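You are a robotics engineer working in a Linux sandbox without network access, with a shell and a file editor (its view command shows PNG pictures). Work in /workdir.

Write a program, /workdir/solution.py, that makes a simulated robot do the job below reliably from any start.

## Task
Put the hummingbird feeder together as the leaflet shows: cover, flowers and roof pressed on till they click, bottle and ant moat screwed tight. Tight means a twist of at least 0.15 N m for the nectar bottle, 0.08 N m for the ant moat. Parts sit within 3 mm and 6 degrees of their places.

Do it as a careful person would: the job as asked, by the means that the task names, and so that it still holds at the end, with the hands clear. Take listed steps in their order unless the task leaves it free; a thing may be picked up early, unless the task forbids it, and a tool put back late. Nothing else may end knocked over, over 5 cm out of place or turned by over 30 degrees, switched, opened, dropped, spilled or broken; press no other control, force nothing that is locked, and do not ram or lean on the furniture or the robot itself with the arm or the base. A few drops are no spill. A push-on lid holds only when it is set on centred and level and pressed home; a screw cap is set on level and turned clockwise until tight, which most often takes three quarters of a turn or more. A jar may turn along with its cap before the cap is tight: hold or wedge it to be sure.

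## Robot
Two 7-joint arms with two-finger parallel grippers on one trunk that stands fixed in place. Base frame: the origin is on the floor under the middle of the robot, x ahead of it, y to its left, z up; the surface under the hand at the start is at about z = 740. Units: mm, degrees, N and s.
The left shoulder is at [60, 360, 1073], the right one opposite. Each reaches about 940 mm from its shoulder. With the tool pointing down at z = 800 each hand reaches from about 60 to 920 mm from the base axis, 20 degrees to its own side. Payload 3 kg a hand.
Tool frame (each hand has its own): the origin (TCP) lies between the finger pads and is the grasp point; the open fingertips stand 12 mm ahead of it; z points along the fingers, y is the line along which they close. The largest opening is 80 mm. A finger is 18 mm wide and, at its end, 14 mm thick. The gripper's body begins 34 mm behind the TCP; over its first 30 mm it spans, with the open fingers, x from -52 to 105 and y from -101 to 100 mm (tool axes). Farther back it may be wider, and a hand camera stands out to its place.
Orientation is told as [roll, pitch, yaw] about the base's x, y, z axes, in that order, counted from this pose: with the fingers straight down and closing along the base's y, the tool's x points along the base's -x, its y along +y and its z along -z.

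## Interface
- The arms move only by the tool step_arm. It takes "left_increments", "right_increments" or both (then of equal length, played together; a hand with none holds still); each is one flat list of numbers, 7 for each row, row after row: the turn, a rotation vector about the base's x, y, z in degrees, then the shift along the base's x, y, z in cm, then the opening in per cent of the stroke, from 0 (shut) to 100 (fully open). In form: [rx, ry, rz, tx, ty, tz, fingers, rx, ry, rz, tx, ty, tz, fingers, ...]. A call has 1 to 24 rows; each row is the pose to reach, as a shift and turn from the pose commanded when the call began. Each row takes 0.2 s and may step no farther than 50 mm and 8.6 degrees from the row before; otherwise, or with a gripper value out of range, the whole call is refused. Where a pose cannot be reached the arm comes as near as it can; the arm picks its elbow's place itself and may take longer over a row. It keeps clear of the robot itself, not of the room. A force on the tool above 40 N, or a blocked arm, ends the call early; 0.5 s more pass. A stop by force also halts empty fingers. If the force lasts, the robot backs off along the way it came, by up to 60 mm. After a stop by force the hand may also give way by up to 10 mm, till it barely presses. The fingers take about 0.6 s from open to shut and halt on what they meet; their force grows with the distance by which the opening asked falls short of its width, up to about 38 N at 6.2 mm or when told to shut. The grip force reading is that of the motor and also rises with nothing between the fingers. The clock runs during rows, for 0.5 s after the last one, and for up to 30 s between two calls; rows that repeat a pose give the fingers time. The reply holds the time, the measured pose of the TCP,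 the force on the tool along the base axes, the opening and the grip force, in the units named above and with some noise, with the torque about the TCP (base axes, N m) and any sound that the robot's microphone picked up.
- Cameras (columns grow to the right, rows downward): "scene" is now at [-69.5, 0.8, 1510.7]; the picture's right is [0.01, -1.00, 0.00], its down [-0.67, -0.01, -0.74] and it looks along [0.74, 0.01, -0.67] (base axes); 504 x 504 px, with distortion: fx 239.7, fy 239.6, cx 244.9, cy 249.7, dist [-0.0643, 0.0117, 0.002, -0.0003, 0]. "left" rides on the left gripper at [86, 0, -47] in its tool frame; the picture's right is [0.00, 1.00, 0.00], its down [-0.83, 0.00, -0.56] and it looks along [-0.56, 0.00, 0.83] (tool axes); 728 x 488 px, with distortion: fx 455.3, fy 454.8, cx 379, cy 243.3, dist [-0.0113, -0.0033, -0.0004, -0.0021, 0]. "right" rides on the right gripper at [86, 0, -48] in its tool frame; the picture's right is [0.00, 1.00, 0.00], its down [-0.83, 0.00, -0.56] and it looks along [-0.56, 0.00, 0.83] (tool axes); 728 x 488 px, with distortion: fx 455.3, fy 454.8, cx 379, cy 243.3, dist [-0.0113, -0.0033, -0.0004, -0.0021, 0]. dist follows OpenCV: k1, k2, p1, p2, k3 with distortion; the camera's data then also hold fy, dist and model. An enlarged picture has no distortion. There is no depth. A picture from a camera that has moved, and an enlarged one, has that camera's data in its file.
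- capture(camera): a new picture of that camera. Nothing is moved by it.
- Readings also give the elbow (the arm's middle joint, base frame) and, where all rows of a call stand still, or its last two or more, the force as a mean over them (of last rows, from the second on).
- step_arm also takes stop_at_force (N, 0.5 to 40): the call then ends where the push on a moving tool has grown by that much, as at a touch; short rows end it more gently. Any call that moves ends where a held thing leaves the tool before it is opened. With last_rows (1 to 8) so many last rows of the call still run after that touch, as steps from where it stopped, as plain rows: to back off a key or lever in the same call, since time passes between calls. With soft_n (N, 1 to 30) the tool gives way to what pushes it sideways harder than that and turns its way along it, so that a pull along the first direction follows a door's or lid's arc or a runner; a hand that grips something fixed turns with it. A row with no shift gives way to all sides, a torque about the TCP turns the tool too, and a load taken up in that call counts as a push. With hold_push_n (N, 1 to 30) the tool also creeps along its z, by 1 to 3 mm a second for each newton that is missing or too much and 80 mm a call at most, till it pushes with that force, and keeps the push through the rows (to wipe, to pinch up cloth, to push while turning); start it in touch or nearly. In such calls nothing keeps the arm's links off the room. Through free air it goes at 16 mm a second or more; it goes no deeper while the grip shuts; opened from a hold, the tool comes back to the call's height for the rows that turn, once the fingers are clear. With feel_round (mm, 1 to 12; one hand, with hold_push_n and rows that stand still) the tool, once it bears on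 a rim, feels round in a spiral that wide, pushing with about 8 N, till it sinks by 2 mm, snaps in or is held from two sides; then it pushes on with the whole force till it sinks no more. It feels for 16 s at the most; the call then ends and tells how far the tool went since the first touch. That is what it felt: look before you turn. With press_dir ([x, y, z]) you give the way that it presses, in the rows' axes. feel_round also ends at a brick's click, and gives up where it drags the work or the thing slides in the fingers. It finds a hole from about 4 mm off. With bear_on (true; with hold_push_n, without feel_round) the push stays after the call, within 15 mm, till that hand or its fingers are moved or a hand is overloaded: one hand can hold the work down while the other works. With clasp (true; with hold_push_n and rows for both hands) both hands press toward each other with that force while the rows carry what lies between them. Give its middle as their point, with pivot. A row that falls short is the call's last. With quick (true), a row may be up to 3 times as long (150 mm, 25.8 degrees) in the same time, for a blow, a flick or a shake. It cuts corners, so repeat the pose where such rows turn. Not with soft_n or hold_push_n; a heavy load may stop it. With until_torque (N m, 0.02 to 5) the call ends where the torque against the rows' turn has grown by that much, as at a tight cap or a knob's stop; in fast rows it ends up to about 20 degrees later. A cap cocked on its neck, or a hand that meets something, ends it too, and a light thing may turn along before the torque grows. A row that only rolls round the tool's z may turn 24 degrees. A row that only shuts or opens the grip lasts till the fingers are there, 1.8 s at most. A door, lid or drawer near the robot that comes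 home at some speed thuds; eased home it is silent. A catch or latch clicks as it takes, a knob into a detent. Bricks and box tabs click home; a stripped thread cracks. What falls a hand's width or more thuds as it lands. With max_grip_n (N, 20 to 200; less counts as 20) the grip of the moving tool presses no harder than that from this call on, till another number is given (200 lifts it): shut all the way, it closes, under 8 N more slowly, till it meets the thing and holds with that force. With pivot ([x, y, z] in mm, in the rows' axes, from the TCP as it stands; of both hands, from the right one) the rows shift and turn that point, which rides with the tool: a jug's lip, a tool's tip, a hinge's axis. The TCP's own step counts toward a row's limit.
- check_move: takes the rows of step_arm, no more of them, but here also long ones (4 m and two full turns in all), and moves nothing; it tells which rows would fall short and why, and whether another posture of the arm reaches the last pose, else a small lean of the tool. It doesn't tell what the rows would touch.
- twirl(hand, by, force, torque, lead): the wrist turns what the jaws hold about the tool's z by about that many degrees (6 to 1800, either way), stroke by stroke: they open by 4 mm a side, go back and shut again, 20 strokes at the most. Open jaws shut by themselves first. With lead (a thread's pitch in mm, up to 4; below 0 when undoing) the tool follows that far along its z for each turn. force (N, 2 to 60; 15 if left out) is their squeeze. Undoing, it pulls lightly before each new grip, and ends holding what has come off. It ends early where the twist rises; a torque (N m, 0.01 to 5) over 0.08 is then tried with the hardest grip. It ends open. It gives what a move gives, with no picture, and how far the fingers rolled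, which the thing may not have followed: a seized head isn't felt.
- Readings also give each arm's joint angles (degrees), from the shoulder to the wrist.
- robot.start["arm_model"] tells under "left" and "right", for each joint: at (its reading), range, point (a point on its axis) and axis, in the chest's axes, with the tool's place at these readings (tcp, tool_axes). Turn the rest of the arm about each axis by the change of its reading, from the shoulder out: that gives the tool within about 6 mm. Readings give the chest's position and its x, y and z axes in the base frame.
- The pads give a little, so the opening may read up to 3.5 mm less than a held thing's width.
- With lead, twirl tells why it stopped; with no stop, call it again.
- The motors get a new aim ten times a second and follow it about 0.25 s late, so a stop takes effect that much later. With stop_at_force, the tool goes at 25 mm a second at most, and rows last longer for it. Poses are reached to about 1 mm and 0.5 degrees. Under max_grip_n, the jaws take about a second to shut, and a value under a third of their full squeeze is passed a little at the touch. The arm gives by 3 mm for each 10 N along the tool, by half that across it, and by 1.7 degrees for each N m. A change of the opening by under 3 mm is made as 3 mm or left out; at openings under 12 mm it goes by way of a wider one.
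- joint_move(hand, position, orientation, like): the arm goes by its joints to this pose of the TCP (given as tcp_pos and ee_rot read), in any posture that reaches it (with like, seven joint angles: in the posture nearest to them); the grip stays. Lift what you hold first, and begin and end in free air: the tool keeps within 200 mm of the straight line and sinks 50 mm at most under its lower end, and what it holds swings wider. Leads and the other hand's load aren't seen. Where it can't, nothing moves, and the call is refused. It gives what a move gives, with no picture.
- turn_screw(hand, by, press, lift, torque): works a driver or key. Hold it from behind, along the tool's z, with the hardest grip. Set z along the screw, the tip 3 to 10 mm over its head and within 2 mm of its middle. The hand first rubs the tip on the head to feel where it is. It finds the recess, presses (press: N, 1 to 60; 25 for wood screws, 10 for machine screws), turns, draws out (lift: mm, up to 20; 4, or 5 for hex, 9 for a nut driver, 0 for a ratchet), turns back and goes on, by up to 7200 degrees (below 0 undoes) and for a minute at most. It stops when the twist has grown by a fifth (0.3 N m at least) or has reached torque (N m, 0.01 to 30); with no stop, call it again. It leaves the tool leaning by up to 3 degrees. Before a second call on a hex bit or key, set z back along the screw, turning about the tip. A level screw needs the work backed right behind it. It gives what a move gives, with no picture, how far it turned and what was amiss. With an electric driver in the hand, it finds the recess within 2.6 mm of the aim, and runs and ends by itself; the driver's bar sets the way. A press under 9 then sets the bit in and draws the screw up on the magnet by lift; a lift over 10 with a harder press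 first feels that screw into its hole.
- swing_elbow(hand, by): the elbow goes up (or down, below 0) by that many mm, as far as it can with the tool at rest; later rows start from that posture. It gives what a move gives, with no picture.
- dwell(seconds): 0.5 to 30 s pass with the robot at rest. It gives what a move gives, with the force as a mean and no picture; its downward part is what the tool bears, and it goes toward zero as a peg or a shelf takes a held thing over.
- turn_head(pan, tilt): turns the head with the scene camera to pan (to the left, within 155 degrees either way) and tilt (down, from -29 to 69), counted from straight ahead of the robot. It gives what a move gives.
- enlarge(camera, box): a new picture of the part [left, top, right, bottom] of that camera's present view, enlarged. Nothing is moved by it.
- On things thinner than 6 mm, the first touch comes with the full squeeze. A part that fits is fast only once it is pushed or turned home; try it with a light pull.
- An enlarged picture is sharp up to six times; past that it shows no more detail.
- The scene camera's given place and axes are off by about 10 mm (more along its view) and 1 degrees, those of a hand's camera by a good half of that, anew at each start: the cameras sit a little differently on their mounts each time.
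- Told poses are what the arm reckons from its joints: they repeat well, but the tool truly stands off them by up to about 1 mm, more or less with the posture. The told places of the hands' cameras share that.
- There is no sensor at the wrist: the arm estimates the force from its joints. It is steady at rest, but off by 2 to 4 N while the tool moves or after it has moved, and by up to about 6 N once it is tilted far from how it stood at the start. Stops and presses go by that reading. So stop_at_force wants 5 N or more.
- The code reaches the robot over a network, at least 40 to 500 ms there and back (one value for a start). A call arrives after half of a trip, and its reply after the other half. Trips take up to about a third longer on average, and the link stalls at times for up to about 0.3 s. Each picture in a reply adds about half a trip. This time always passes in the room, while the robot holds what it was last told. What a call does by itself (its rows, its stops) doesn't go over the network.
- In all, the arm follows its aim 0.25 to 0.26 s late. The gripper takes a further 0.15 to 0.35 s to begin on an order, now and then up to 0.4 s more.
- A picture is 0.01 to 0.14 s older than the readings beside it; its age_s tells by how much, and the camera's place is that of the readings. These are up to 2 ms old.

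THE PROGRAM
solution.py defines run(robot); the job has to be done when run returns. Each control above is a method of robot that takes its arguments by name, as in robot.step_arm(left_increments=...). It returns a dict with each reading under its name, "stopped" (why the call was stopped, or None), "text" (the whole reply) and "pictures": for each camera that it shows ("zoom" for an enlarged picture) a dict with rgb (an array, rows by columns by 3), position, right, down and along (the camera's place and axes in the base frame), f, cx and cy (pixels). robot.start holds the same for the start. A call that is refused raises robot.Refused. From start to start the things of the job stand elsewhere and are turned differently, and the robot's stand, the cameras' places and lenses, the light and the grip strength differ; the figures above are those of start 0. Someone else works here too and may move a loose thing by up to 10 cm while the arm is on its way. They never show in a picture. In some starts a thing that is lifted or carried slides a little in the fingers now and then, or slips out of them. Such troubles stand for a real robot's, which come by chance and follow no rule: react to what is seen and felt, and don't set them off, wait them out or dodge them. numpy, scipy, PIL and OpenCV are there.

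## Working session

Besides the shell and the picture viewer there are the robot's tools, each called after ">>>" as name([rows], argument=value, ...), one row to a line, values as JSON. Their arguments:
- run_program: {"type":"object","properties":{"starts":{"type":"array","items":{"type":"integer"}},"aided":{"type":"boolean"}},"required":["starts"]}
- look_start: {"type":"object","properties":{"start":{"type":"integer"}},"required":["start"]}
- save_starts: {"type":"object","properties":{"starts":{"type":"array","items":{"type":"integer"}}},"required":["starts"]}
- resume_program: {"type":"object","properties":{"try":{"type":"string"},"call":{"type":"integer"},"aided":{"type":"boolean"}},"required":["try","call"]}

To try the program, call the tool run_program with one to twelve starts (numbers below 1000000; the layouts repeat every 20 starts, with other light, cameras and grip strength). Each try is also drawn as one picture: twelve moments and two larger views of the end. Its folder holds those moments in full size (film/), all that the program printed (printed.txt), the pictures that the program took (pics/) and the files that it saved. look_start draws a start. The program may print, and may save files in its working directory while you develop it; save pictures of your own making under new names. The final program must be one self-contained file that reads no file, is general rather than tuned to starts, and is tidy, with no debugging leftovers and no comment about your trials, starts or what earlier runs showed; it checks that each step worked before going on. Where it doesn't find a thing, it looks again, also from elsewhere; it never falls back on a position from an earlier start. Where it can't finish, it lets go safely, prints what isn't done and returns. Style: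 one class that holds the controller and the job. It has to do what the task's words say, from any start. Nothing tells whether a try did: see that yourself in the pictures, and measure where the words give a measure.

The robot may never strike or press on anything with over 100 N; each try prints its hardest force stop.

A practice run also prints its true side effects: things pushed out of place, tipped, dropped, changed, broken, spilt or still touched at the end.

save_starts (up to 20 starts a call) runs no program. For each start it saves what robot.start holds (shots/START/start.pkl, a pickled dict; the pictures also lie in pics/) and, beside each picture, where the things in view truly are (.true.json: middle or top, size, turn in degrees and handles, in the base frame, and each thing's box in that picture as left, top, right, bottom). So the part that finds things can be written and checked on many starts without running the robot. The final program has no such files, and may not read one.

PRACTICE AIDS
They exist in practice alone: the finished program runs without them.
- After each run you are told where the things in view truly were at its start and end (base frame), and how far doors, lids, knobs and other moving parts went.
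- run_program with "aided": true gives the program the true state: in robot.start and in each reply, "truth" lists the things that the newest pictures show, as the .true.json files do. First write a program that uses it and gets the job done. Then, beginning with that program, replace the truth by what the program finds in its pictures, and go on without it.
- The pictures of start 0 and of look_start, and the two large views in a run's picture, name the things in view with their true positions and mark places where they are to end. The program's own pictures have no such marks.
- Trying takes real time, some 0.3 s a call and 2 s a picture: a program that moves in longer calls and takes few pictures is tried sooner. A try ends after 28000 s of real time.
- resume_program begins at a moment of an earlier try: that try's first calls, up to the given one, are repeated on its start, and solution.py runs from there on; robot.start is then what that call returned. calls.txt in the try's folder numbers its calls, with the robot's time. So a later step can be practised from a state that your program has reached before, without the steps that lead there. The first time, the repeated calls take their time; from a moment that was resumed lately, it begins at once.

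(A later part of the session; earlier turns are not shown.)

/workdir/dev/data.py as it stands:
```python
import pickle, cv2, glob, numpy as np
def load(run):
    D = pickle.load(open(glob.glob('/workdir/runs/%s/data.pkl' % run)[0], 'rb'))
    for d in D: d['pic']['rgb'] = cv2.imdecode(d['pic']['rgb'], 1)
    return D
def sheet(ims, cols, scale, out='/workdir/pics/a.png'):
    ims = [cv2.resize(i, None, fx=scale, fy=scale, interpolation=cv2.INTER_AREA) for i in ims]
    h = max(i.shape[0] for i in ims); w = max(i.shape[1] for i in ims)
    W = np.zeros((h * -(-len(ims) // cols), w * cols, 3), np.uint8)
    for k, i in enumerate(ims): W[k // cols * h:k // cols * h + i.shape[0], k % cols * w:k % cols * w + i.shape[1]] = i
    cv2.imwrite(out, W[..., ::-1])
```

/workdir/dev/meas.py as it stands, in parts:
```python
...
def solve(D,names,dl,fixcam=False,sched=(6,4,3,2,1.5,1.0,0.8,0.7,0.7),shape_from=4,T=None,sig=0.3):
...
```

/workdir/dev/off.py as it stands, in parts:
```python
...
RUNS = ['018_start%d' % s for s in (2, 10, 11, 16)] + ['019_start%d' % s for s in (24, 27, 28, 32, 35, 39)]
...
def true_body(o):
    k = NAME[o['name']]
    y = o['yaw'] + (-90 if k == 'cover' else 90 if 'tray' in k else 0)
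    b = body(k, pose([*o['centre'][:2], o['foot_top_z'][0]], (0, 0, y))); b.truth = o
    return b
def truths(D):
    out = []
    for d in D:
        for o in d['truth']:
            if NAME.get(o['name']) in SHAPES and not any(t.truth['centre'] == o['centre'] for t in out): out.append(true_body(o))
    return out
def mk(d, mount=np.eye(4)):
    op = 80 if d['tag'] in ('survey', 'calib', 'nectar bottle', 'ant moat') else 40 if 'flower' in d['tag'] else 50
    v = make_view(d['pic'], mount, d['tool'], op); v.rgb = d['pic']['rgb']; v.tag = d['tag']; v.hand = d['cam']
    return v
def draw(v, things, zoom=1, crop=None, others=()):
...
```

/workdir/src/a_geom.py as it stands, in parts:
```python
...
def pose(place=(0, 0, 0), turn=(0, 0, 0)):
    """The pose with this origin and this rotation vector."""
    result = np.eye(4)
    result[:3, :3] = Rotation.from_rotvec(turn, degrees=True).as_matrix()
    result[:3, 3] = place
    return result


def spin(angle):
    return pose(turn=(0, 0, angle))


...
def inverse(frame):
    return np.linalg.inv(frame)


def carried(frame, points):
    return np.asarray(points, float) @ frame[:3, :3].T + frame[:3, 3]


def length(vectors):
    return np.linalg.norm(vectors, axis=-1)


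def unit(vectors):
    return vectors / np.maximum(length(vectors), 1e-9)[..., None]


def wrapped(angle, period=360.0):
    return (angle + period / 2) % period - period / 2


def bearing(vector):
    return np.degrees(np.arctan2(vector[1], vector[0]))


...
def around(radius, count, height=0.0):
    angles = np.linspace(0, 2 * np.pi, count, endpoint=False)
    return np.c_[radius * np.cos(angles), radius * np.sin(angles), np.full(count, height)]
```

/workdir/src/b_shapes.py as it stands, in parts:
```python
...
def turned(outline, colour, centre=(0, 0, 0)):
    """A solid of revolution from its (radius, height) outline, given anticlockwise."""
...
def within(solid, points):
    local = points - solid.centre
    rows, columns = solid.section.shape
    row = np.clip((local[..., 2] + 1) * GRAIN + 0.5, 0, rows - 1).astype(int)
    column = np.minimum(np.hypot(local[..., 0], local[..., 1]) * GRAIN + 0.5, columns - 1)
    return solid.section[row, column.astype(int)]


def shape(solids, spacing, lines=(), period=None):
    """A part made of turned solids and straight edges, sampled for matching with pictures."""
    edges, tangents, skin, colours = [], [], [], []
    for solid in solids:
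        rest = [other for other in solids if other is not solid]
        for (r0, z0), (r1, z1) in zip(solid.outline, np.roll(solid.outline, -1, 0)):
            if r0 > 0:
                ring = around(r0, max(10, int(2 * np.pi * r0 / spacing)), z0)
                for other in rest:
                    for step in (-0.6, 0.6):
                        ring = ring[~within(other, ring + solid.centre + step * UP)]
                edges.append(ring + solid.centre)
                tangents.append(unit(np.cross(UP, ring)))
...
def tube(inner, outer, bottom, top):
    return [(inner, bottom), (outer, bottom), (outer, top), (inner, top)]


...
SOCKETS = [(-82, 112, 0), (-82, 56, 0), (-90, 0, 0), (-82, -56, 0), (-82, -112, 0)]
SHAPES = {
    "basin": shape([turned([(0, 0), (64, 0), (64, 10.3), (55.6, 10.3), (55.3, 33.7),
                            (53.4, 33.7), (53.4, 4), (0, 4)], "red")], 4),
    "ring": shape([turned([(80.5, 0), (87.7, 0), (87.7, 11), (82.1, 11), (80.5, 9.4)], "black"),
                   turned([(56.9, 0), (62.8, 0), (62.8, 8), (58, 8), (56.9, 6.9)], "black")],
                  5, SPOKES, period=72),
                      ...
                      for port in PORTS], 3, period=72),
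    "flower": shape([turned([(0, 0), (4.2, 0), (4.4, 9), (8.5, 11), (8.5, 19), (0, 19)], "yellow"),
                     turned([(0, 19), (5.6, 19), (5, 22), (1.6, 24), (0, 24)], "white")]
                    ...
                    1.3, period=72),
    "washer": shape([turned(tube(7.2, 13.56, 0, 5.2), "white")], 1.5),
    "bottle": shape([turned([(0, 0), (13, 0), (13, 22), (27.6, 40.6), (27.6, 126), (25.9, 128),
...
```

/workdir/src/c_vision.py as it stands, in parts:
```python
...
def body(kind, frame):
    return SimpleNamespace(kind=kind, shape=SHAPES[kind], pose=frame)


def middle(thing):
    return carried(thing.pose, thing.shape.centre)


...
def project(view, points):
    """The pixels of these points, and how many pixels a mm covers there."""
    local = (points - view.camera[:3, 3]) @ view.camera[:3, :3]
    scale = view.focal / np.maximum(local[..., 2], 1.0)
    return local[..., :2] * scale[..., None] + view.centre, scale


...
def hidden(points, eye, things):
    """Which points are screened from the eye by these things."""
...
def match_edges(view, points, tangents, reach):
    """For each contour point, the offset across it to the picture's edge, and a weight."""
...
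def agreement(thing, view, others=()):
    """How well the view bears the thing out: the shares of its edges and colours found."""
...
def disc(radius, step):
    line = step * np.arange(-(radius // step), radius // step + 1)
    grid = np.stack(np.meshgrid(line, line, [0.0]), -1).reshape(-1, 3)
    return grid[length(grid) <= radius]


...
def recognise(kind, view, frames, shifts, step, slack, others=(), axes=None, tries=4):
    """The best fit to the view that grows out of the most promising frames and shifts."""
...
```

View /workdir/pics/a.png

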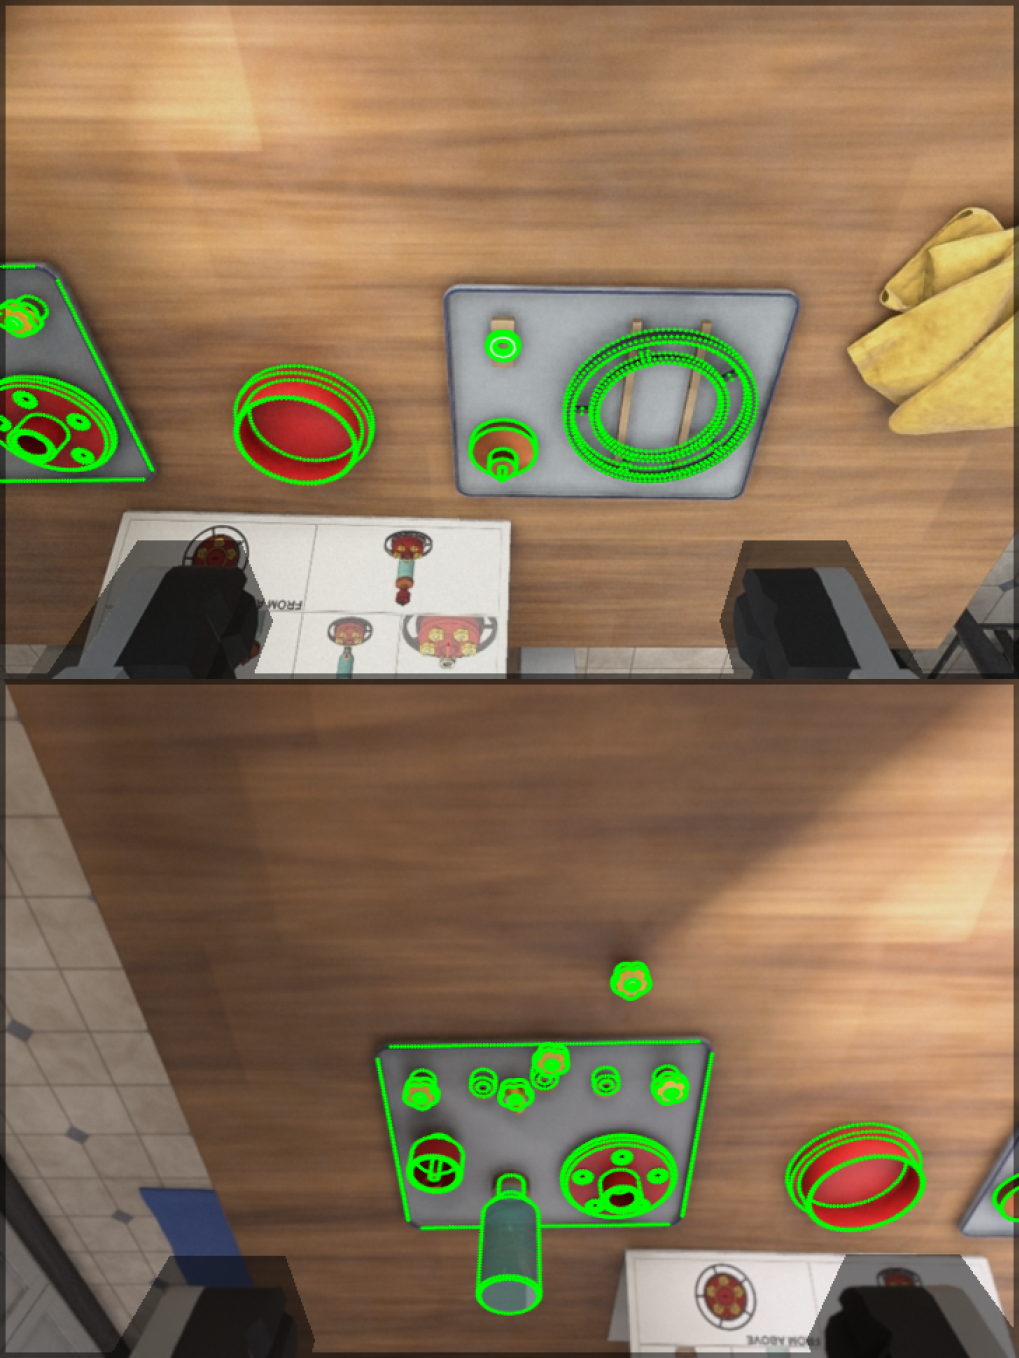

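```bash
cd /workdir/dev; cat > t1.py <<'E'
from off import *
M = pickle.load(open('mounts.pkl','rb'))
run = '019_start24'
D = load(run); T = truths(D)
ims=[d['pic']['rgb'] for d in D[16:]]
sheet(ims,2,0.95)
E
python3 t1.py
```

```text
(no output)
```

View /workdir/pics/a.png

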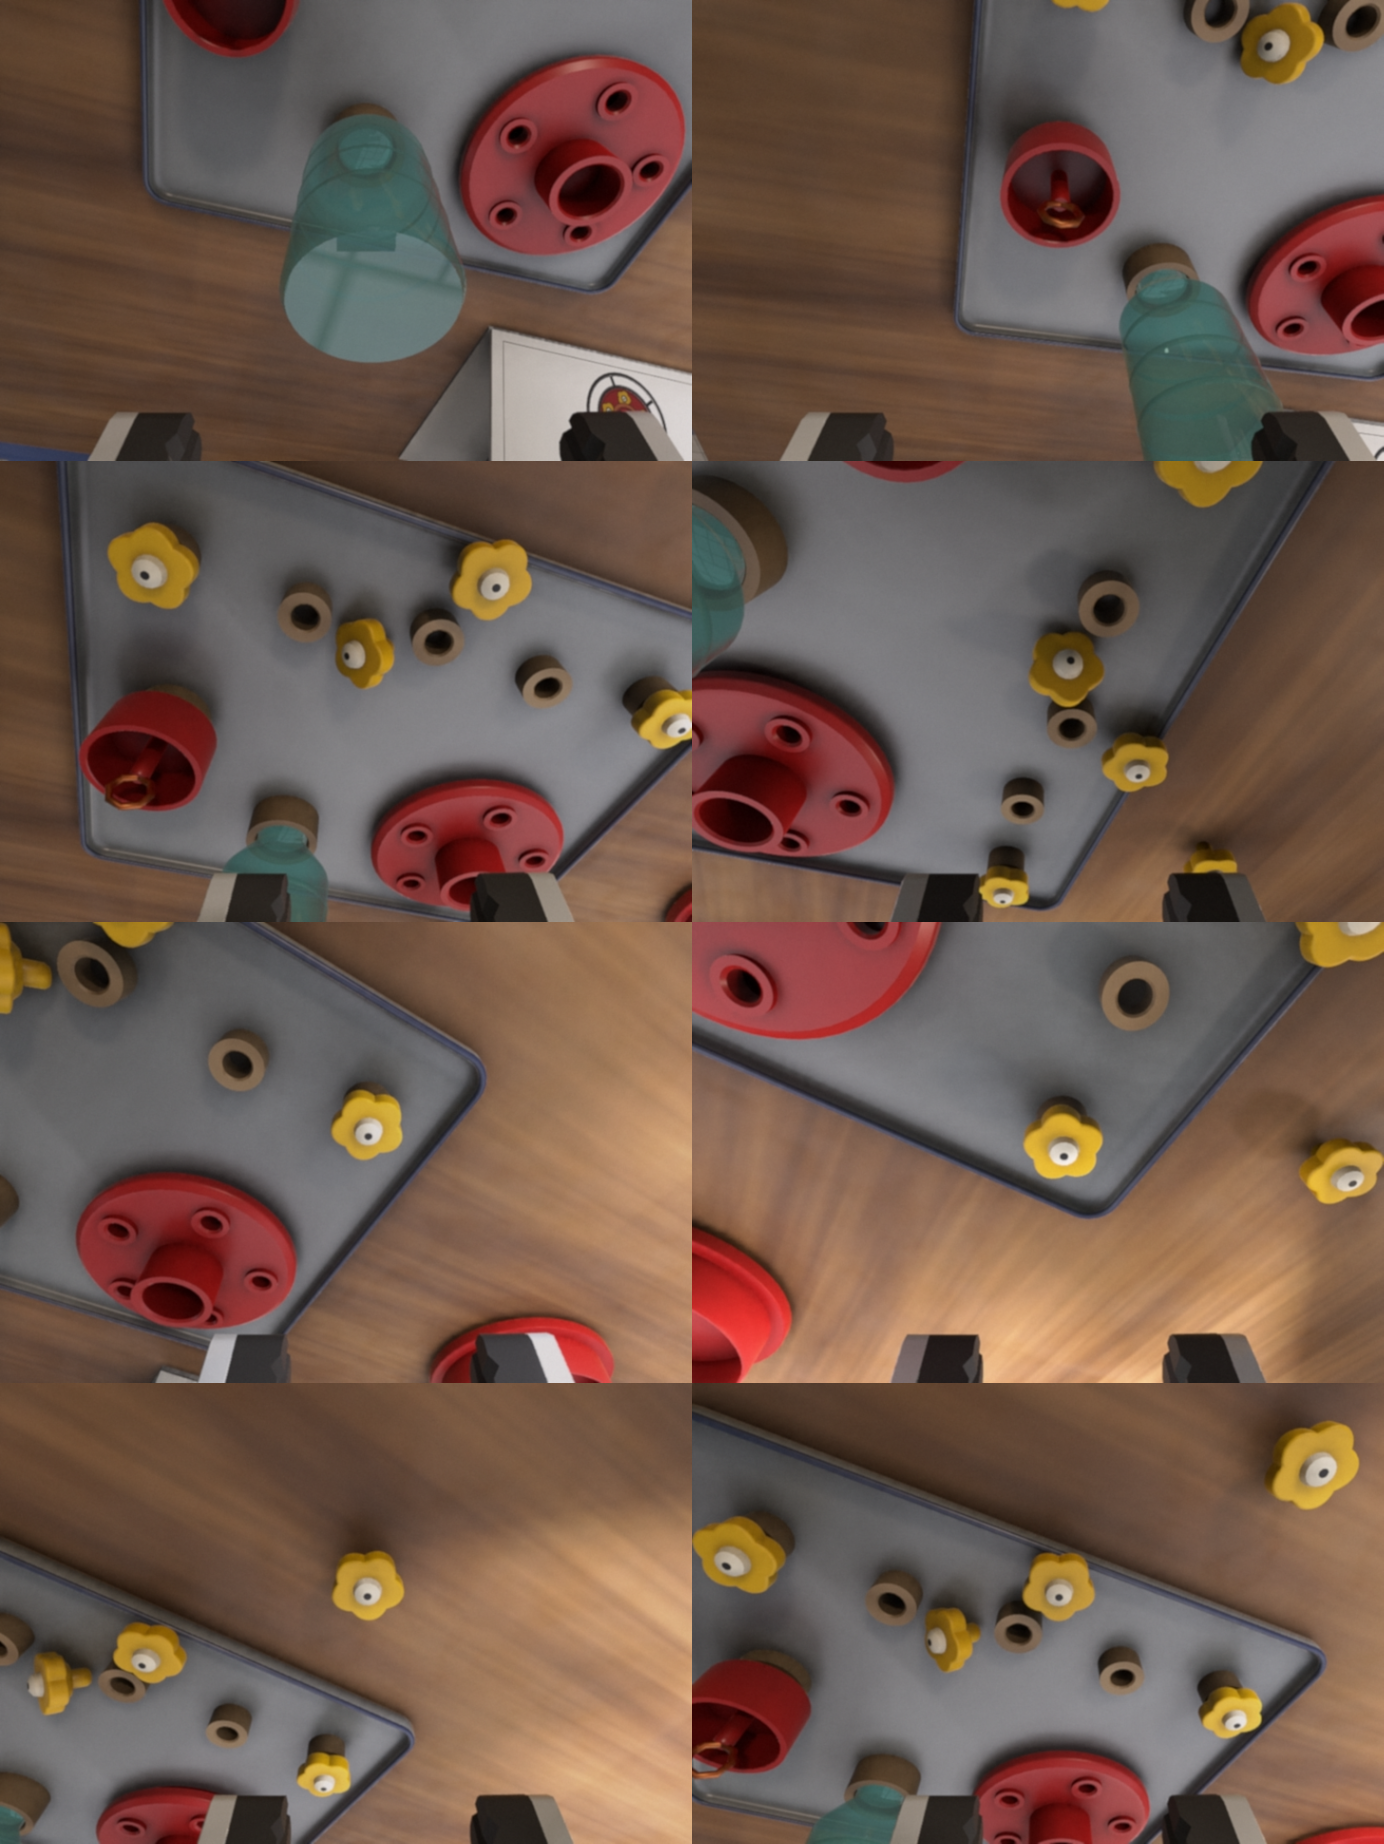

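```bash
cd /workdir/dev; cat > t1.py <<'E'
from off import *
M = pickle.load(open('mounts.pkl','rb'))
ims=[]
for run in ['019_start24','019_start27']:
    D = load(run); T = truths(D)
    V=[mk(d,M[run,'right']) for d in D if d['tag']=='feeder flower']
    for t in [t for t in T if t.kind=='flower' and t.truth['tilt']==0][:2]:
        fit(t,V,[1,1,1,.01,.01,3],reach=1.5)
        print(t.truth['centre'],t.truth['foot_top_z'],t.pose[:3,3].round(1))
        vs=[v for v in V if agreement(t,v)[0]>0]
        vs.sort(key=lambda v:-length(unit(v.camera[:3,3]-middle(t))[:2]))
        for v in (vs[0],vs[len(vs)//2],vs[-1]): ims.append(draw(v,[t],crop=t))
sheet(ims,3,1)
E
python3 t1.py
```

```text
[636.0, -16.0, 759.0] [747.0, 771.0] [635.8 -16.8 747.7]
[528.0, -60.0, 752.0] [740.0, 764.0] [527.5 -60.1 740. ]
[528.0, -18.0, 759.0] [747.0, 771.0] [528.2 -19.3 748. ]
[554.0, -142.0, 756.0] [744.0, 768.0] [ 554.5 -142.4  743.3]
```

View /workdir/pics/a.png

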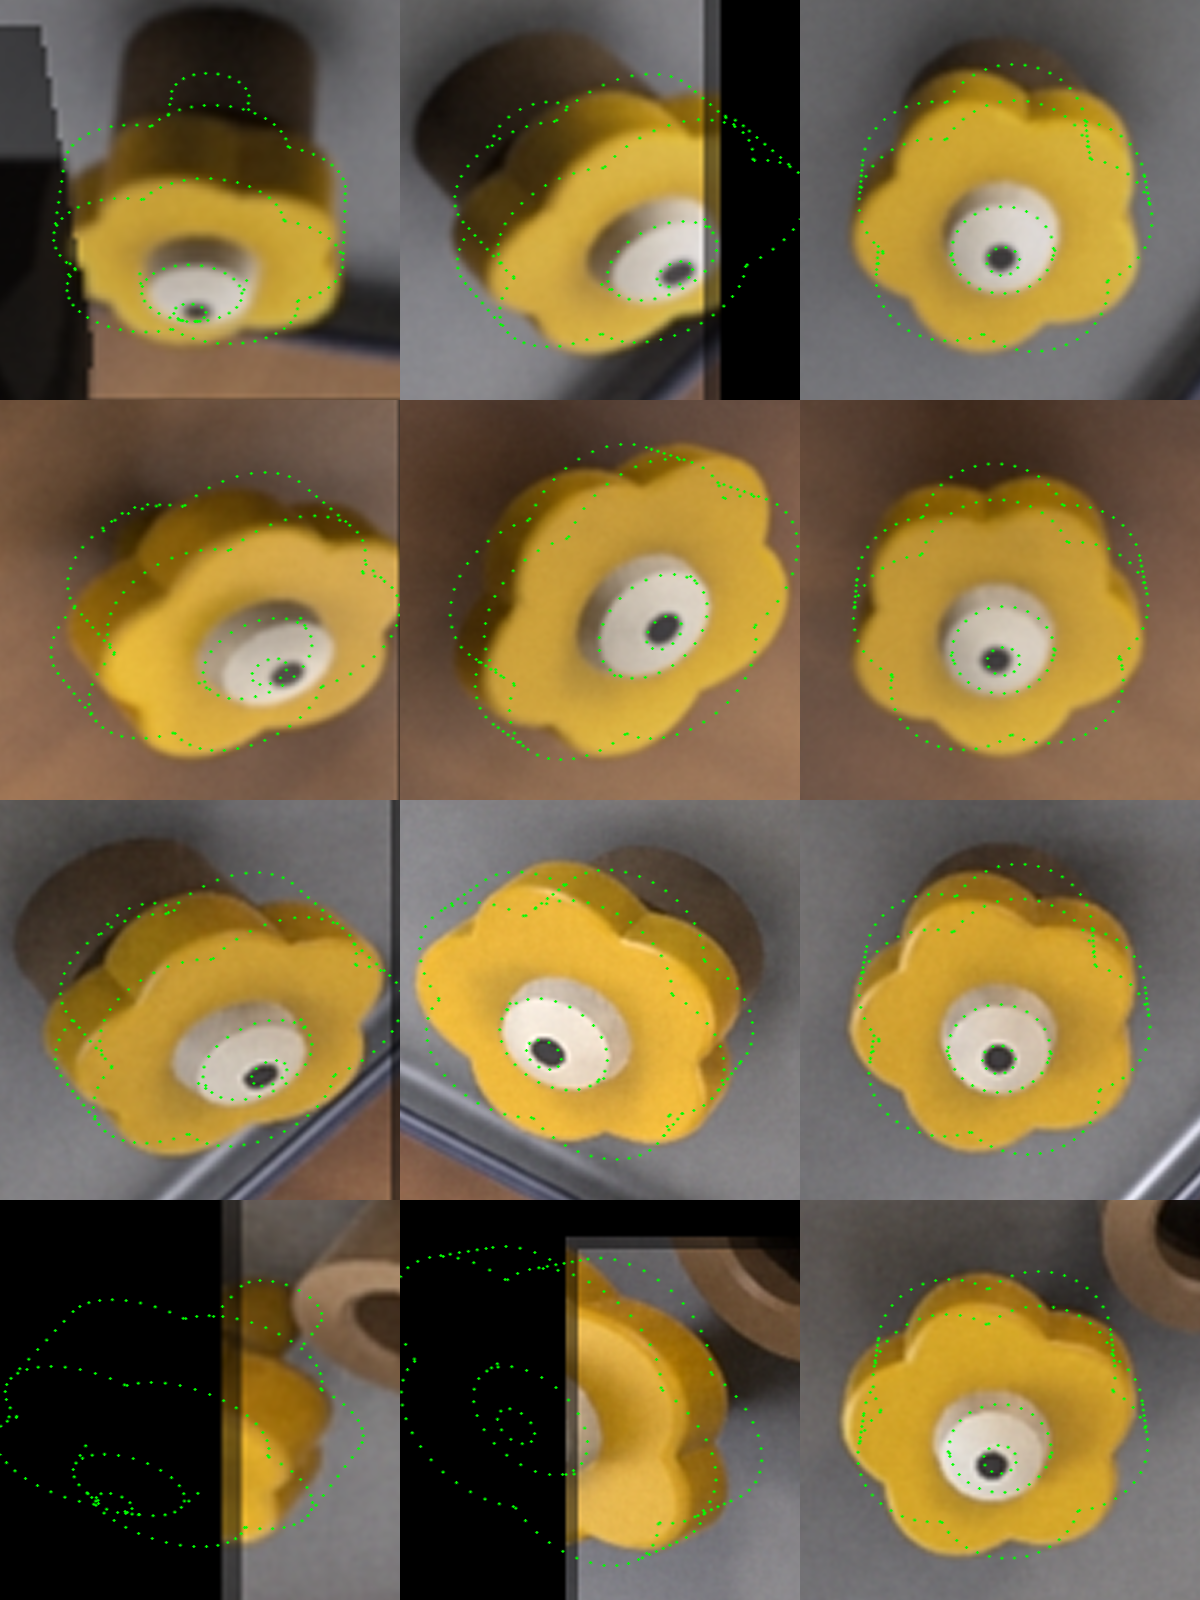

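```bash
cd /workdir/dev; cat > dims.py <<'E'
from off import *
M = pickle.load(open('/workdir/dev/mounts.pkl','rb'))
def ringfit(pairs, solid_ids, reach=1.0, n=60):
    """pairs: (thing, view, others). Regress dr,dz,dcx,dcy for each vertex of solids (pooled)."""
    sh = pairs[0][0].shape
    out=[]
    for vi,(r0,z0) in enumerate(sh.solids[solid_ids[0]].outline):
        if r0==0: continue
        A=[];b=[];w=[]
        for t,v,oth in pairs:
            for si in solid_ids:
                s=sh.solids[si]; ring=around(r0,n,z0); rad=unit(ring*[1,1,0])
                ok=np.ones(n,bool)
                for o in sh.solids:
                    if o is not s:
                        for st in (-.6,.6): ok&=~within(o,ring+s.centre+st*UP)
                P=carried(t.pose,ring+s.centre); ok&=~hidden(P,v.camera[:3,3],[t,*oth])
                if ok.sum()<4: continue
                R=t.pose[:3,:3]; P=P[ok]; rad=rad[ok]
                f=match_edges(v,P,np.cross(UP,rad)@R.T,reach)
                def J(d): return ((project(v,P+.1*d@R.T)[0]-f.pixels)*f.normals).sum(1)*10
                c=unit(s.centre*[1,1,0])
                A.append(np.c_[J(rad),J(UP),J(c),J(np.cross(UP,c))]); b.append(f.offsets); w.append(f.weights)
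        if not A: continue
        A=np.vstack(A);b=np.concatenate(b);w=np.concatenate(w); x=np.zeros(4)
        for it in range(10):
            ww=w/(1+((b-A@x)/.8)**2); x=np.linalg.solve(A.T@(A*ww[:,None])+np.eye(4)*1,A.T@(ww*b))
        print('  vertex',(r0,z0),'->',(r0+x[0]).round(2),(z0+x[1]).round(2),'centre rad/tan',x[2:].round(2),'n',len(b),'w',w.mean().round(2),'inl',(ww.sum()/w.sum()).round(2))
E
cat > t1.py <<'E'
from dims import *
SHAPES['flower']=shape([turned([(0, 0), (4.2, 0), (4.2, 11), (0, 11)], "yellow"),
                     turned([(0, 19), (5.9, 19), (5.2, 22.2), (1.5, 23.6), (0, 23.6)], "white")]
                    + [turned(tube(0, 7.4, 11, 19), "yellow", petal) for petal in around(7.6, 5)],
                    1.3, period=72)
pairs=[];TT=[]
for run in RUNS:
    D = load(run); T = truths(D)
    V=[mk(d,M[run,'right']) for d in D if d['tag']=='feeder flower']
    for t in [t for t in T if t.kind=='flower' and t.truth['tilt']==0]:
        vs=[v for v in V if (np.abs(project(v,middle(t))[0]-[364,220])<[310,170]).all()]
        if len(vs)<2: continue
        best=None
        for a in range(0,72,18):
            b=body('flower',t.pose@spin(a)); fit(b,vs,[1,1,.3,.01,.01,10],reach=1.5); b.s=np.mean([agreement(b,v)[0] for v in vs])
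            if best is None or b.s>best.s: best=b
        print(run,t.truth['foot_top_z'],(best.pose-t.pose)[:3,3].round(1),round(wrapped(bearing(best.pose[:,0])-t.truth['yaw'],72)),round(best.s,2))
        TT.append((run,best.pose,t.truth))
        if t.truth['foot_top_z'][0]!=747: pairs+=[(best,v,[]) for v in vs]
pickle.dump(TT,open('fl.pkl','wb'))
for ids in ([0],[1],[2,3,4,5,6]): print(ids); ringfit(pairs,ids)
E
time python3 t1.py
```

```text
018_start2 [747.0, 771.0] [-0.1  0.5 -0.5] 32 0.76
018_start2 [740.0, 764.0] [-0.1 -0.  -0.6] -36 0.83
018_start2 [740.0, 764.0] [-0.1 -0.  -0.4] 36 0.83
018_start10 [747.0, 771.0] [ 1.   2.  -0.7] 36 0.81
018_start10 [740.0, 764.0] [-0.   1.2 -0.2] 36 0.73
018_start11 [747.0, 771.0] [ 0.2  2.  -0.4] -36 0.74
018_start11 [744.0, 768.0] [0.7 1.7 0. ] -35 0.73
018_start11 [747.0, 771.0] [ 1.2  1.8 -0.8] -36 0.8
018_start11 [747.0, 771.0] [ 1.2  1.3 -0.8] -35 0.85
018_start16 [747.0, 771.0] [-0.2  1.5 -0.8] -35 0.78
018_start16 [740.0, 764.0] [-0.8  1.1 -0.3] -36 0.71
018_start16 [747.0, 771.0] [ 0.1  1.  -0.8] 36 0.74
019_start24 [747.0, 771.0] [-0.5 -0.5 -0.1] -36 0.76
019_start24 [740.0, 764.0] [-0.8 -0.2 -0.2] 33 0.72
019_start24 [744.0, 768.0] [-0.4 -0.5 -0.1] 36 0.8
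019_start24 [747.0, 771.0] [-0.3 -1.6 -0.4] 36 0.85
019_start27 [747.0, 771.0] [ 0.6 -0.5 -0.7] 36 0.81
019_start27 [744.0, 768.0] [ 1.4 -1.1 -0.6] 36 0.89
019_start27 [740.0, 764.0] [ 0.1 -0.8 -0.2] -36 0.8
019_start28 [747.0, 771.0] [-0.   1.7 -0.3] -36 0.82
019_start28 [744.0, 768.0] [-0.1  1.5 -0.2] -36 0.85
019_start28 [747.0, 771.0] [-0.3  1.1 -0.5] -36 0.87
019_start32 [747.0, 771.0] [ 1.5  1.1 -0.7] -36 0.89
019_start32 [740.0, 764.0] [ 1.3  0.9 -0.6] -35 0.86
019_start32 [744.0, 768.0] [ 1.4  1.4 -0.6] -33 0.82
019_start32 [747.0, 771.0] [ 1.7  0.7 -0.8] 36 0.78
019_start32 [747.0, 771.0] [ 1.3  0.5 -0.2] -35 0.73
019_start35 [747.0, 771.0] [-0.8  0.1 -0.7] -29 0.78
019_start35 [740.0, 764.0] [-0.9 -0.3 -0.6] -35 0.85
019_start35 [740.0, 764.0] [-0.5 -0.1 -0.7] 36 0.86
019_start35 [747.0, 771.0] [ 0.9 -0.4 -1. ] -35 0.85
019_start39 [747.0, 771.0] [ 0.1  1.5 -0.1] -35 0.81
019_start39 [740.0, 764.0] [-0.6  1.4  0. ] 33 0.82
019_start39 [747.0, 771.0] [-0.3  0.5 -0.5] -36 0.86
[0]
  vertex (np.float64(4.2), np.float64(0.0)) -> 4.07 0.16 centre rad/tan [0. 0.] n 417 w 0.81 inl 0.79
[1]
  vertex (np.float64(5.2), np.float64(22.2)) -> 5.1 22.52 centre rad/tan [0. 0.] n 2940 w 0.95 inl 0.67
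  vertex (np.float64(1.5), np.float64(23.6)) -> 1.38 24.16 centre rad/tan [0. 0.] n 2940 w 0.75 inl 0.66
[2, 3, 4, 5, 6]
  vertex (np.float64(7.4), np.float64(11.0)) -> 7.27 11.65 centre rad/tan [-0.14  0.04] n 2708 w 0.82 inl 0.67
  vertex (np.float64(7.4), np.float64(19.0)) -> 7.41 19.06 centre rad/tan [-0.14  0.01] n 6125 w 0.91 inl 0.68
real	0m24.279s
user	0m22.967s
sys	0m1.070s
```

```bash
cd /workdir/dev; python3 - <<'E'
import re
p='/workdir/src/b_shapes.py'; s=open(p).read()
a=s.index('    "flower": shape('); b=s.index('    "washer": shape(')
s=s[:a]+'''    "flower": shape([turned(tube(0, 4.1, 0, 11.6), "yellow"),
                     turned([(0, 19.1), (5.9, 19.1), (5.1, 22.4), (1.4, 24), (0, 24)], "white")]
                    + [turned(tube(0, 7.35, 11.6, 19.1), "yellow", petal)
                       for petal in around(7.5, 5)], 1.3, period=72),
'''+s[b:]
s=s.replace("rest = [other for other in solids if other is not solid]","rest = [other for other in solids if other is not solid and other.colour == solid.colour]")
open(p,'w').write(s)
p='off.py'; s=open(p).read()
s=s.replace("90 if 'tray' in k else 0)","90 if 'tray' in k else 36 if k == 'flower' else 0)")
open(p,'w').write(s)
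p='dims.py'; s=open(p).read()
s=s.replace("if o is not s:","if o is not s and o.colour==s.colour:")
open(p,'w').write(s)
E
cat > t1.py <<'E'
from dims import *
SHAPES['holder']=shape([turned(tube(5, 9.5, 0, 14), "brown")],1.5)
pairs=[]
for run in RUNS:
    D = load(run); T = truths(D)
    V=[mk(d,M[run,'right']) for d in D if d['tag']=='feeder flower' or d['tag']=='ant moat']
    tr=[t for t in T if t.kind=='flower tray'][0]; fl=[t for t in T if t.kind=='flower']
    out=[]
    for s in SOCKETS:
        p=carried(tr.pose,s)+[0,0,4]
        if min(length(f.pose[:2,3]-p[:2]) for f in fl)<18: 
            f=min(fl,key=lambda f:length(f.pose[:2,3]-p[:2])); out.append('F%s'%carried(inverse(tr.pose),f.pose[:3,3]).round(1)); continue
        vs=[v for v in V if (np.abs(project(v,p)[0]-[364,220])<[320,180]).all()]
        if len(vs)<2: out.append('-'); continue
        b=recognise('holder',vs[0],[pose(p)],disc(14,1.5),1.5,[3,3,.1,.01,.01,.01],fl)
        fit(b,vs,[2,2,.1,.01,.01,.01],fl,reach=1.5)
        out.append(str(carried(inverse(tr.pose),b.pose[:3,3]).round(1)))
        pairs+=[(b,v,fl) for v in vs]
    print(run,*out)
ringfit(pairs,[0],reach=1.5)
sheet([draw(v,[b],crop=b) for b,v,_ in pairs[::8][:12]],4,.8)
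E
time python3 t1.py
```

```text
018_start2 F[-81.1 111.9   7. ] [-78.9  54.1   4. ] [-85.1  -2.    4. ] [-80.1 -57.1   4. ] F[ -83.  -112.2    7. ]
018_start10 F[-82. 112.   7.] [-77.4  57.2   4.1] [-84.2   2.8   4. ] [-74.1 -55.2   4. ] F[ -82. -112.    7.]
018_start11 F[-82.2 112.    7. ] [-78.   54.9   4. ] [-83.2  -0.4   4. ] F[-75.5 -56.2   7. ] F[ -80.7 -112.1    7. ]
018_start16 F[-82. 112.   7.] [-78.   54.7   3.9] [-85.6  -1.4   4. ] [-80.2 -55.6   4. ] F[ -82. -112.    7.]
019_start24 F[-82.  112.4   7. ] [-77.3  53.7   4. ] [-84.2  -1.8   4. ] [-78.3 -57.3   4. ] F[ -81.  -111.6    7. ]
019_start27 F[-82. 112.   7.] [-79.   54.6   4.1] [-85.5  -0.3   4. ] - F[ -82. -112.    7.]
019_start28 F[-82. 112.   7.] [-76.7  55.5   3.9] [-83.4   0.1   4. ] [-77.6 -55.5   4. ] F[ -82. -112.    7.]
019_start32 F[-82. 112.   7.] [-76.6  56.2   4. ] [-83.2  -1.3   4. ] F[-76. -56.   7.] F[ -82. -112.    7.]
019_start35 F[-83.  112.2   7. ] [-78.8  53.    4. ] [-85.2  -2.6   4. ] [-77.7 -57.9   4. ] F[ -82.1 -111.9    7. ]
019_start39 F[-82.3 111.6   7. ] [-77.2  53.5   4.1] [-83.7  -0.4   4. ] [-77.2 -55.1   4. ] F[ -81.3 -111.4    7. ]
  vertex (np.float64(5.0), np.float64(0.0)) -> 5.07 -0.61 centre rad/tan [0. 0.] n 759 w 0.44 inl 0.41
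  vertex (np.float64(9.5), np.float64(0.0)) -> 9.58 0.78 centre rad/tan [0. 0.] n 3196 w 0.81 inl 0.45
  vertex (np.float64(9.5), np.float64(14.0)) -> 9.88 13.91 centre rad/tan [0. 0.] n 6601 w 0.74 inl 0.35
  vertex (np.float64(5.0), np.float64(14.0)) -> 5.19 13.59 centre rad/tan [0. 0.] n 6660 w 0.69 inl 0.42
real	0m10.505s
user	0m9.238s
sys	0m1.320s
```

View /workdir/pics/a.png

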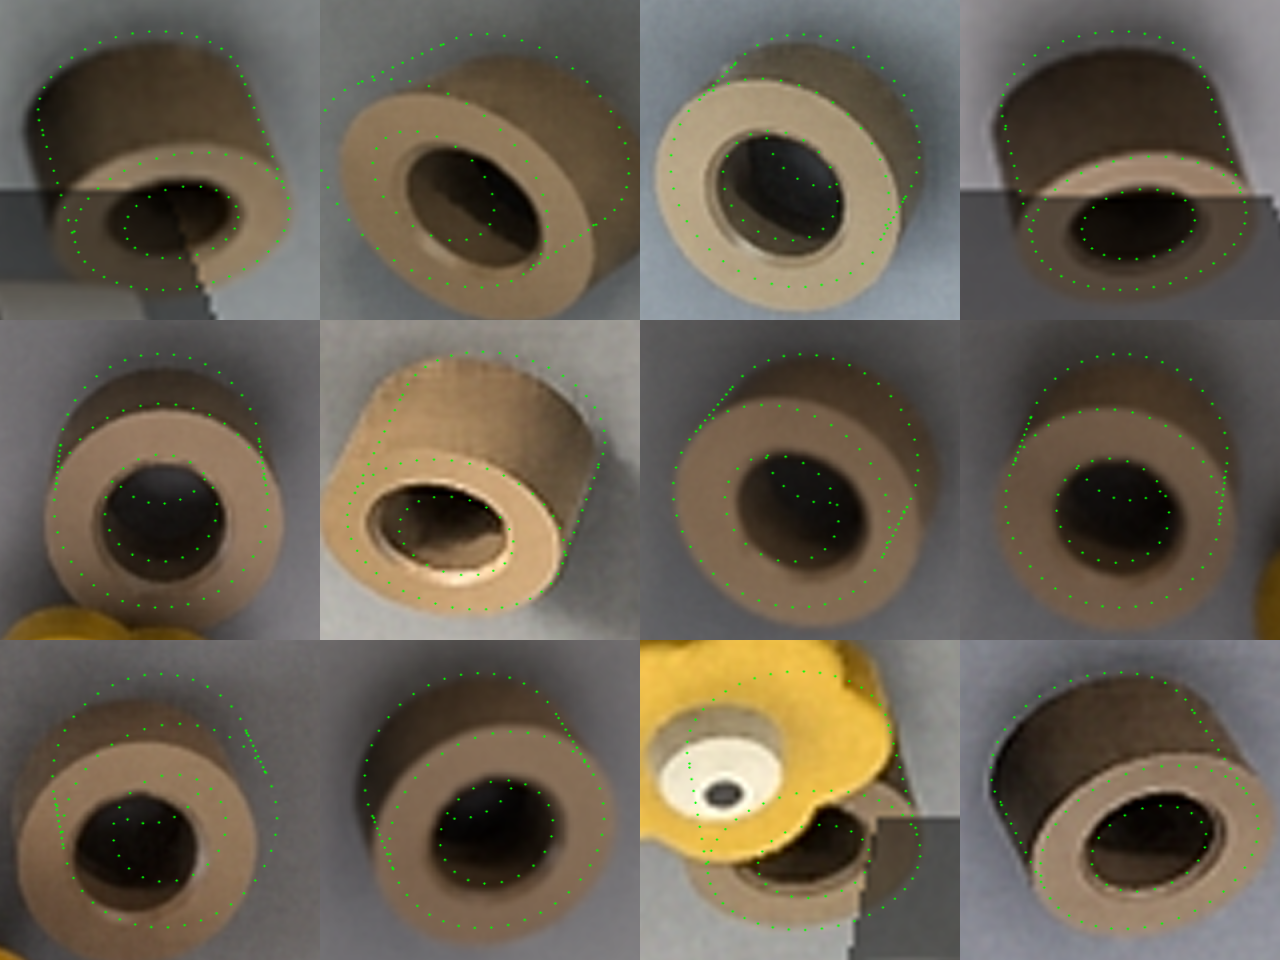

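```bash
cd /workdir/dev; sed -i "s/tube(5, 9.5, 0, 14)/tube(5.4, 10.5, 0, 15)/" t1.py; python3 t1.py | tail -9
cat > t2.py <<'E'
from dims import *
# ortho-rectified views of both trays at several levels
ims=[]
for run in ['019_start24']:
    D = load(run)
    tr={o['name']:o for d in D for o in d['truth'] if 'tray' in o['name']}
    print(tr)
for run in RUNS[:3]:
    D = load(run)
    print([o for d in D for o in d['truth'] if 'perch tray' in o['name']][:1])
D=load('019_start27')
sheet([D[k]['pic']['rgb'] for k in (8,9,10,16)],2,1)
E
python3 t2.py
```

```text
019_start27 F[-82. 112.   7.] [-78.4  54.6   4. ] [-84.3  -0.9   4. ] - F[ -82. -112.    7.]
019_start28 F[-82. 112.   7.] [-77.3  55.4   3.8] [-82.9   0.5   3.9] [-76.8 -55.    3.8] F[ -82. -112.    7.]
019_start32 F[-82. 112.   7.] [-75.9  55.6   4. ] [-83.   -1.5   4. ] F[-76. -56.   7.] F[ -82. -112.    7.]
019_start35 F[-83.  112.2   7. ] [-79.8  52.1   4. ] [-84.8  -2.1   3.9] [-78.4 -57.2   4. ] F[ -82.1 -111.9    7. ]
019_start39 F[-82.3 111.6   7. ] [-78.1  53.7   4. ] [-83.   -1.4   3.9] [-76.7 -56.6   4. ] F[ -81.3 -111.4    7. ]
  vertex (np.float64(5.4), np.float64(0.0)) -> 6.38 -2.44 centre rad/tan [0. 0.] n 783 w 0.47 inl 0.36
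  vertex (np.float64(10.5), np.float64(0.0)) -> 10.39 0.18 centre rad/tan [0. 0.] n 3150 w 0.8 inl 0.47
  vertex (np.float64(10.5), np.float64(15.0)) -> 10.55 14.54 centre rad/tan [0. 0.] n 6599 w 0.72 inl 0.43
  vertex (np.float64(5.4), np.float64(15.0)) -> 5.45 14.04 centre rad/tan [0. 0.] n 6660 w 0.66 inl 0.45
{'flower tray': {'name': 'flower tray', 'centre': [720.0, -127.0, 751.0], 'size': [300.0, 250.0, 22.0], 'yaw': -89.0, 'tilt': 0, 'foot_top_z': [740.0, 762.0]}, 'perch tray': {'name': 'perch tray', 'centre': [739.0, 485.0, 748.0], 'size': [300.0, 250.0, 16.0], 'yaw': -91.0, 'tilt': 0, 'foot_top_z': [740.0, 756.0]}}
[{'name': 'perch tray', 'centre': [596.0, 551.0, 748.0], 'size': [300.0, 250.0, 16.0], 'yaw': -89.0, 'tilt': 0, 'foot_top_z': [740.0, 756.0]}]
[{'name': 'perch tray', 'centre': [684.0, 475.0, 748.0], 'size': [300.0, 250.0, 16.0], 'yaw': -86.0, 'tilt': 0, 'foot_top_z': [740.0, 756.0]}]
[{'name': 'perch tray', 'centre': [729.0, 595.0, 748.0], 'size': [300.0, 250.0, 16.0], 'yaw': -106.0, 'tilt': 0, 'foot_top_z': [740.0, 756.0]}]
```

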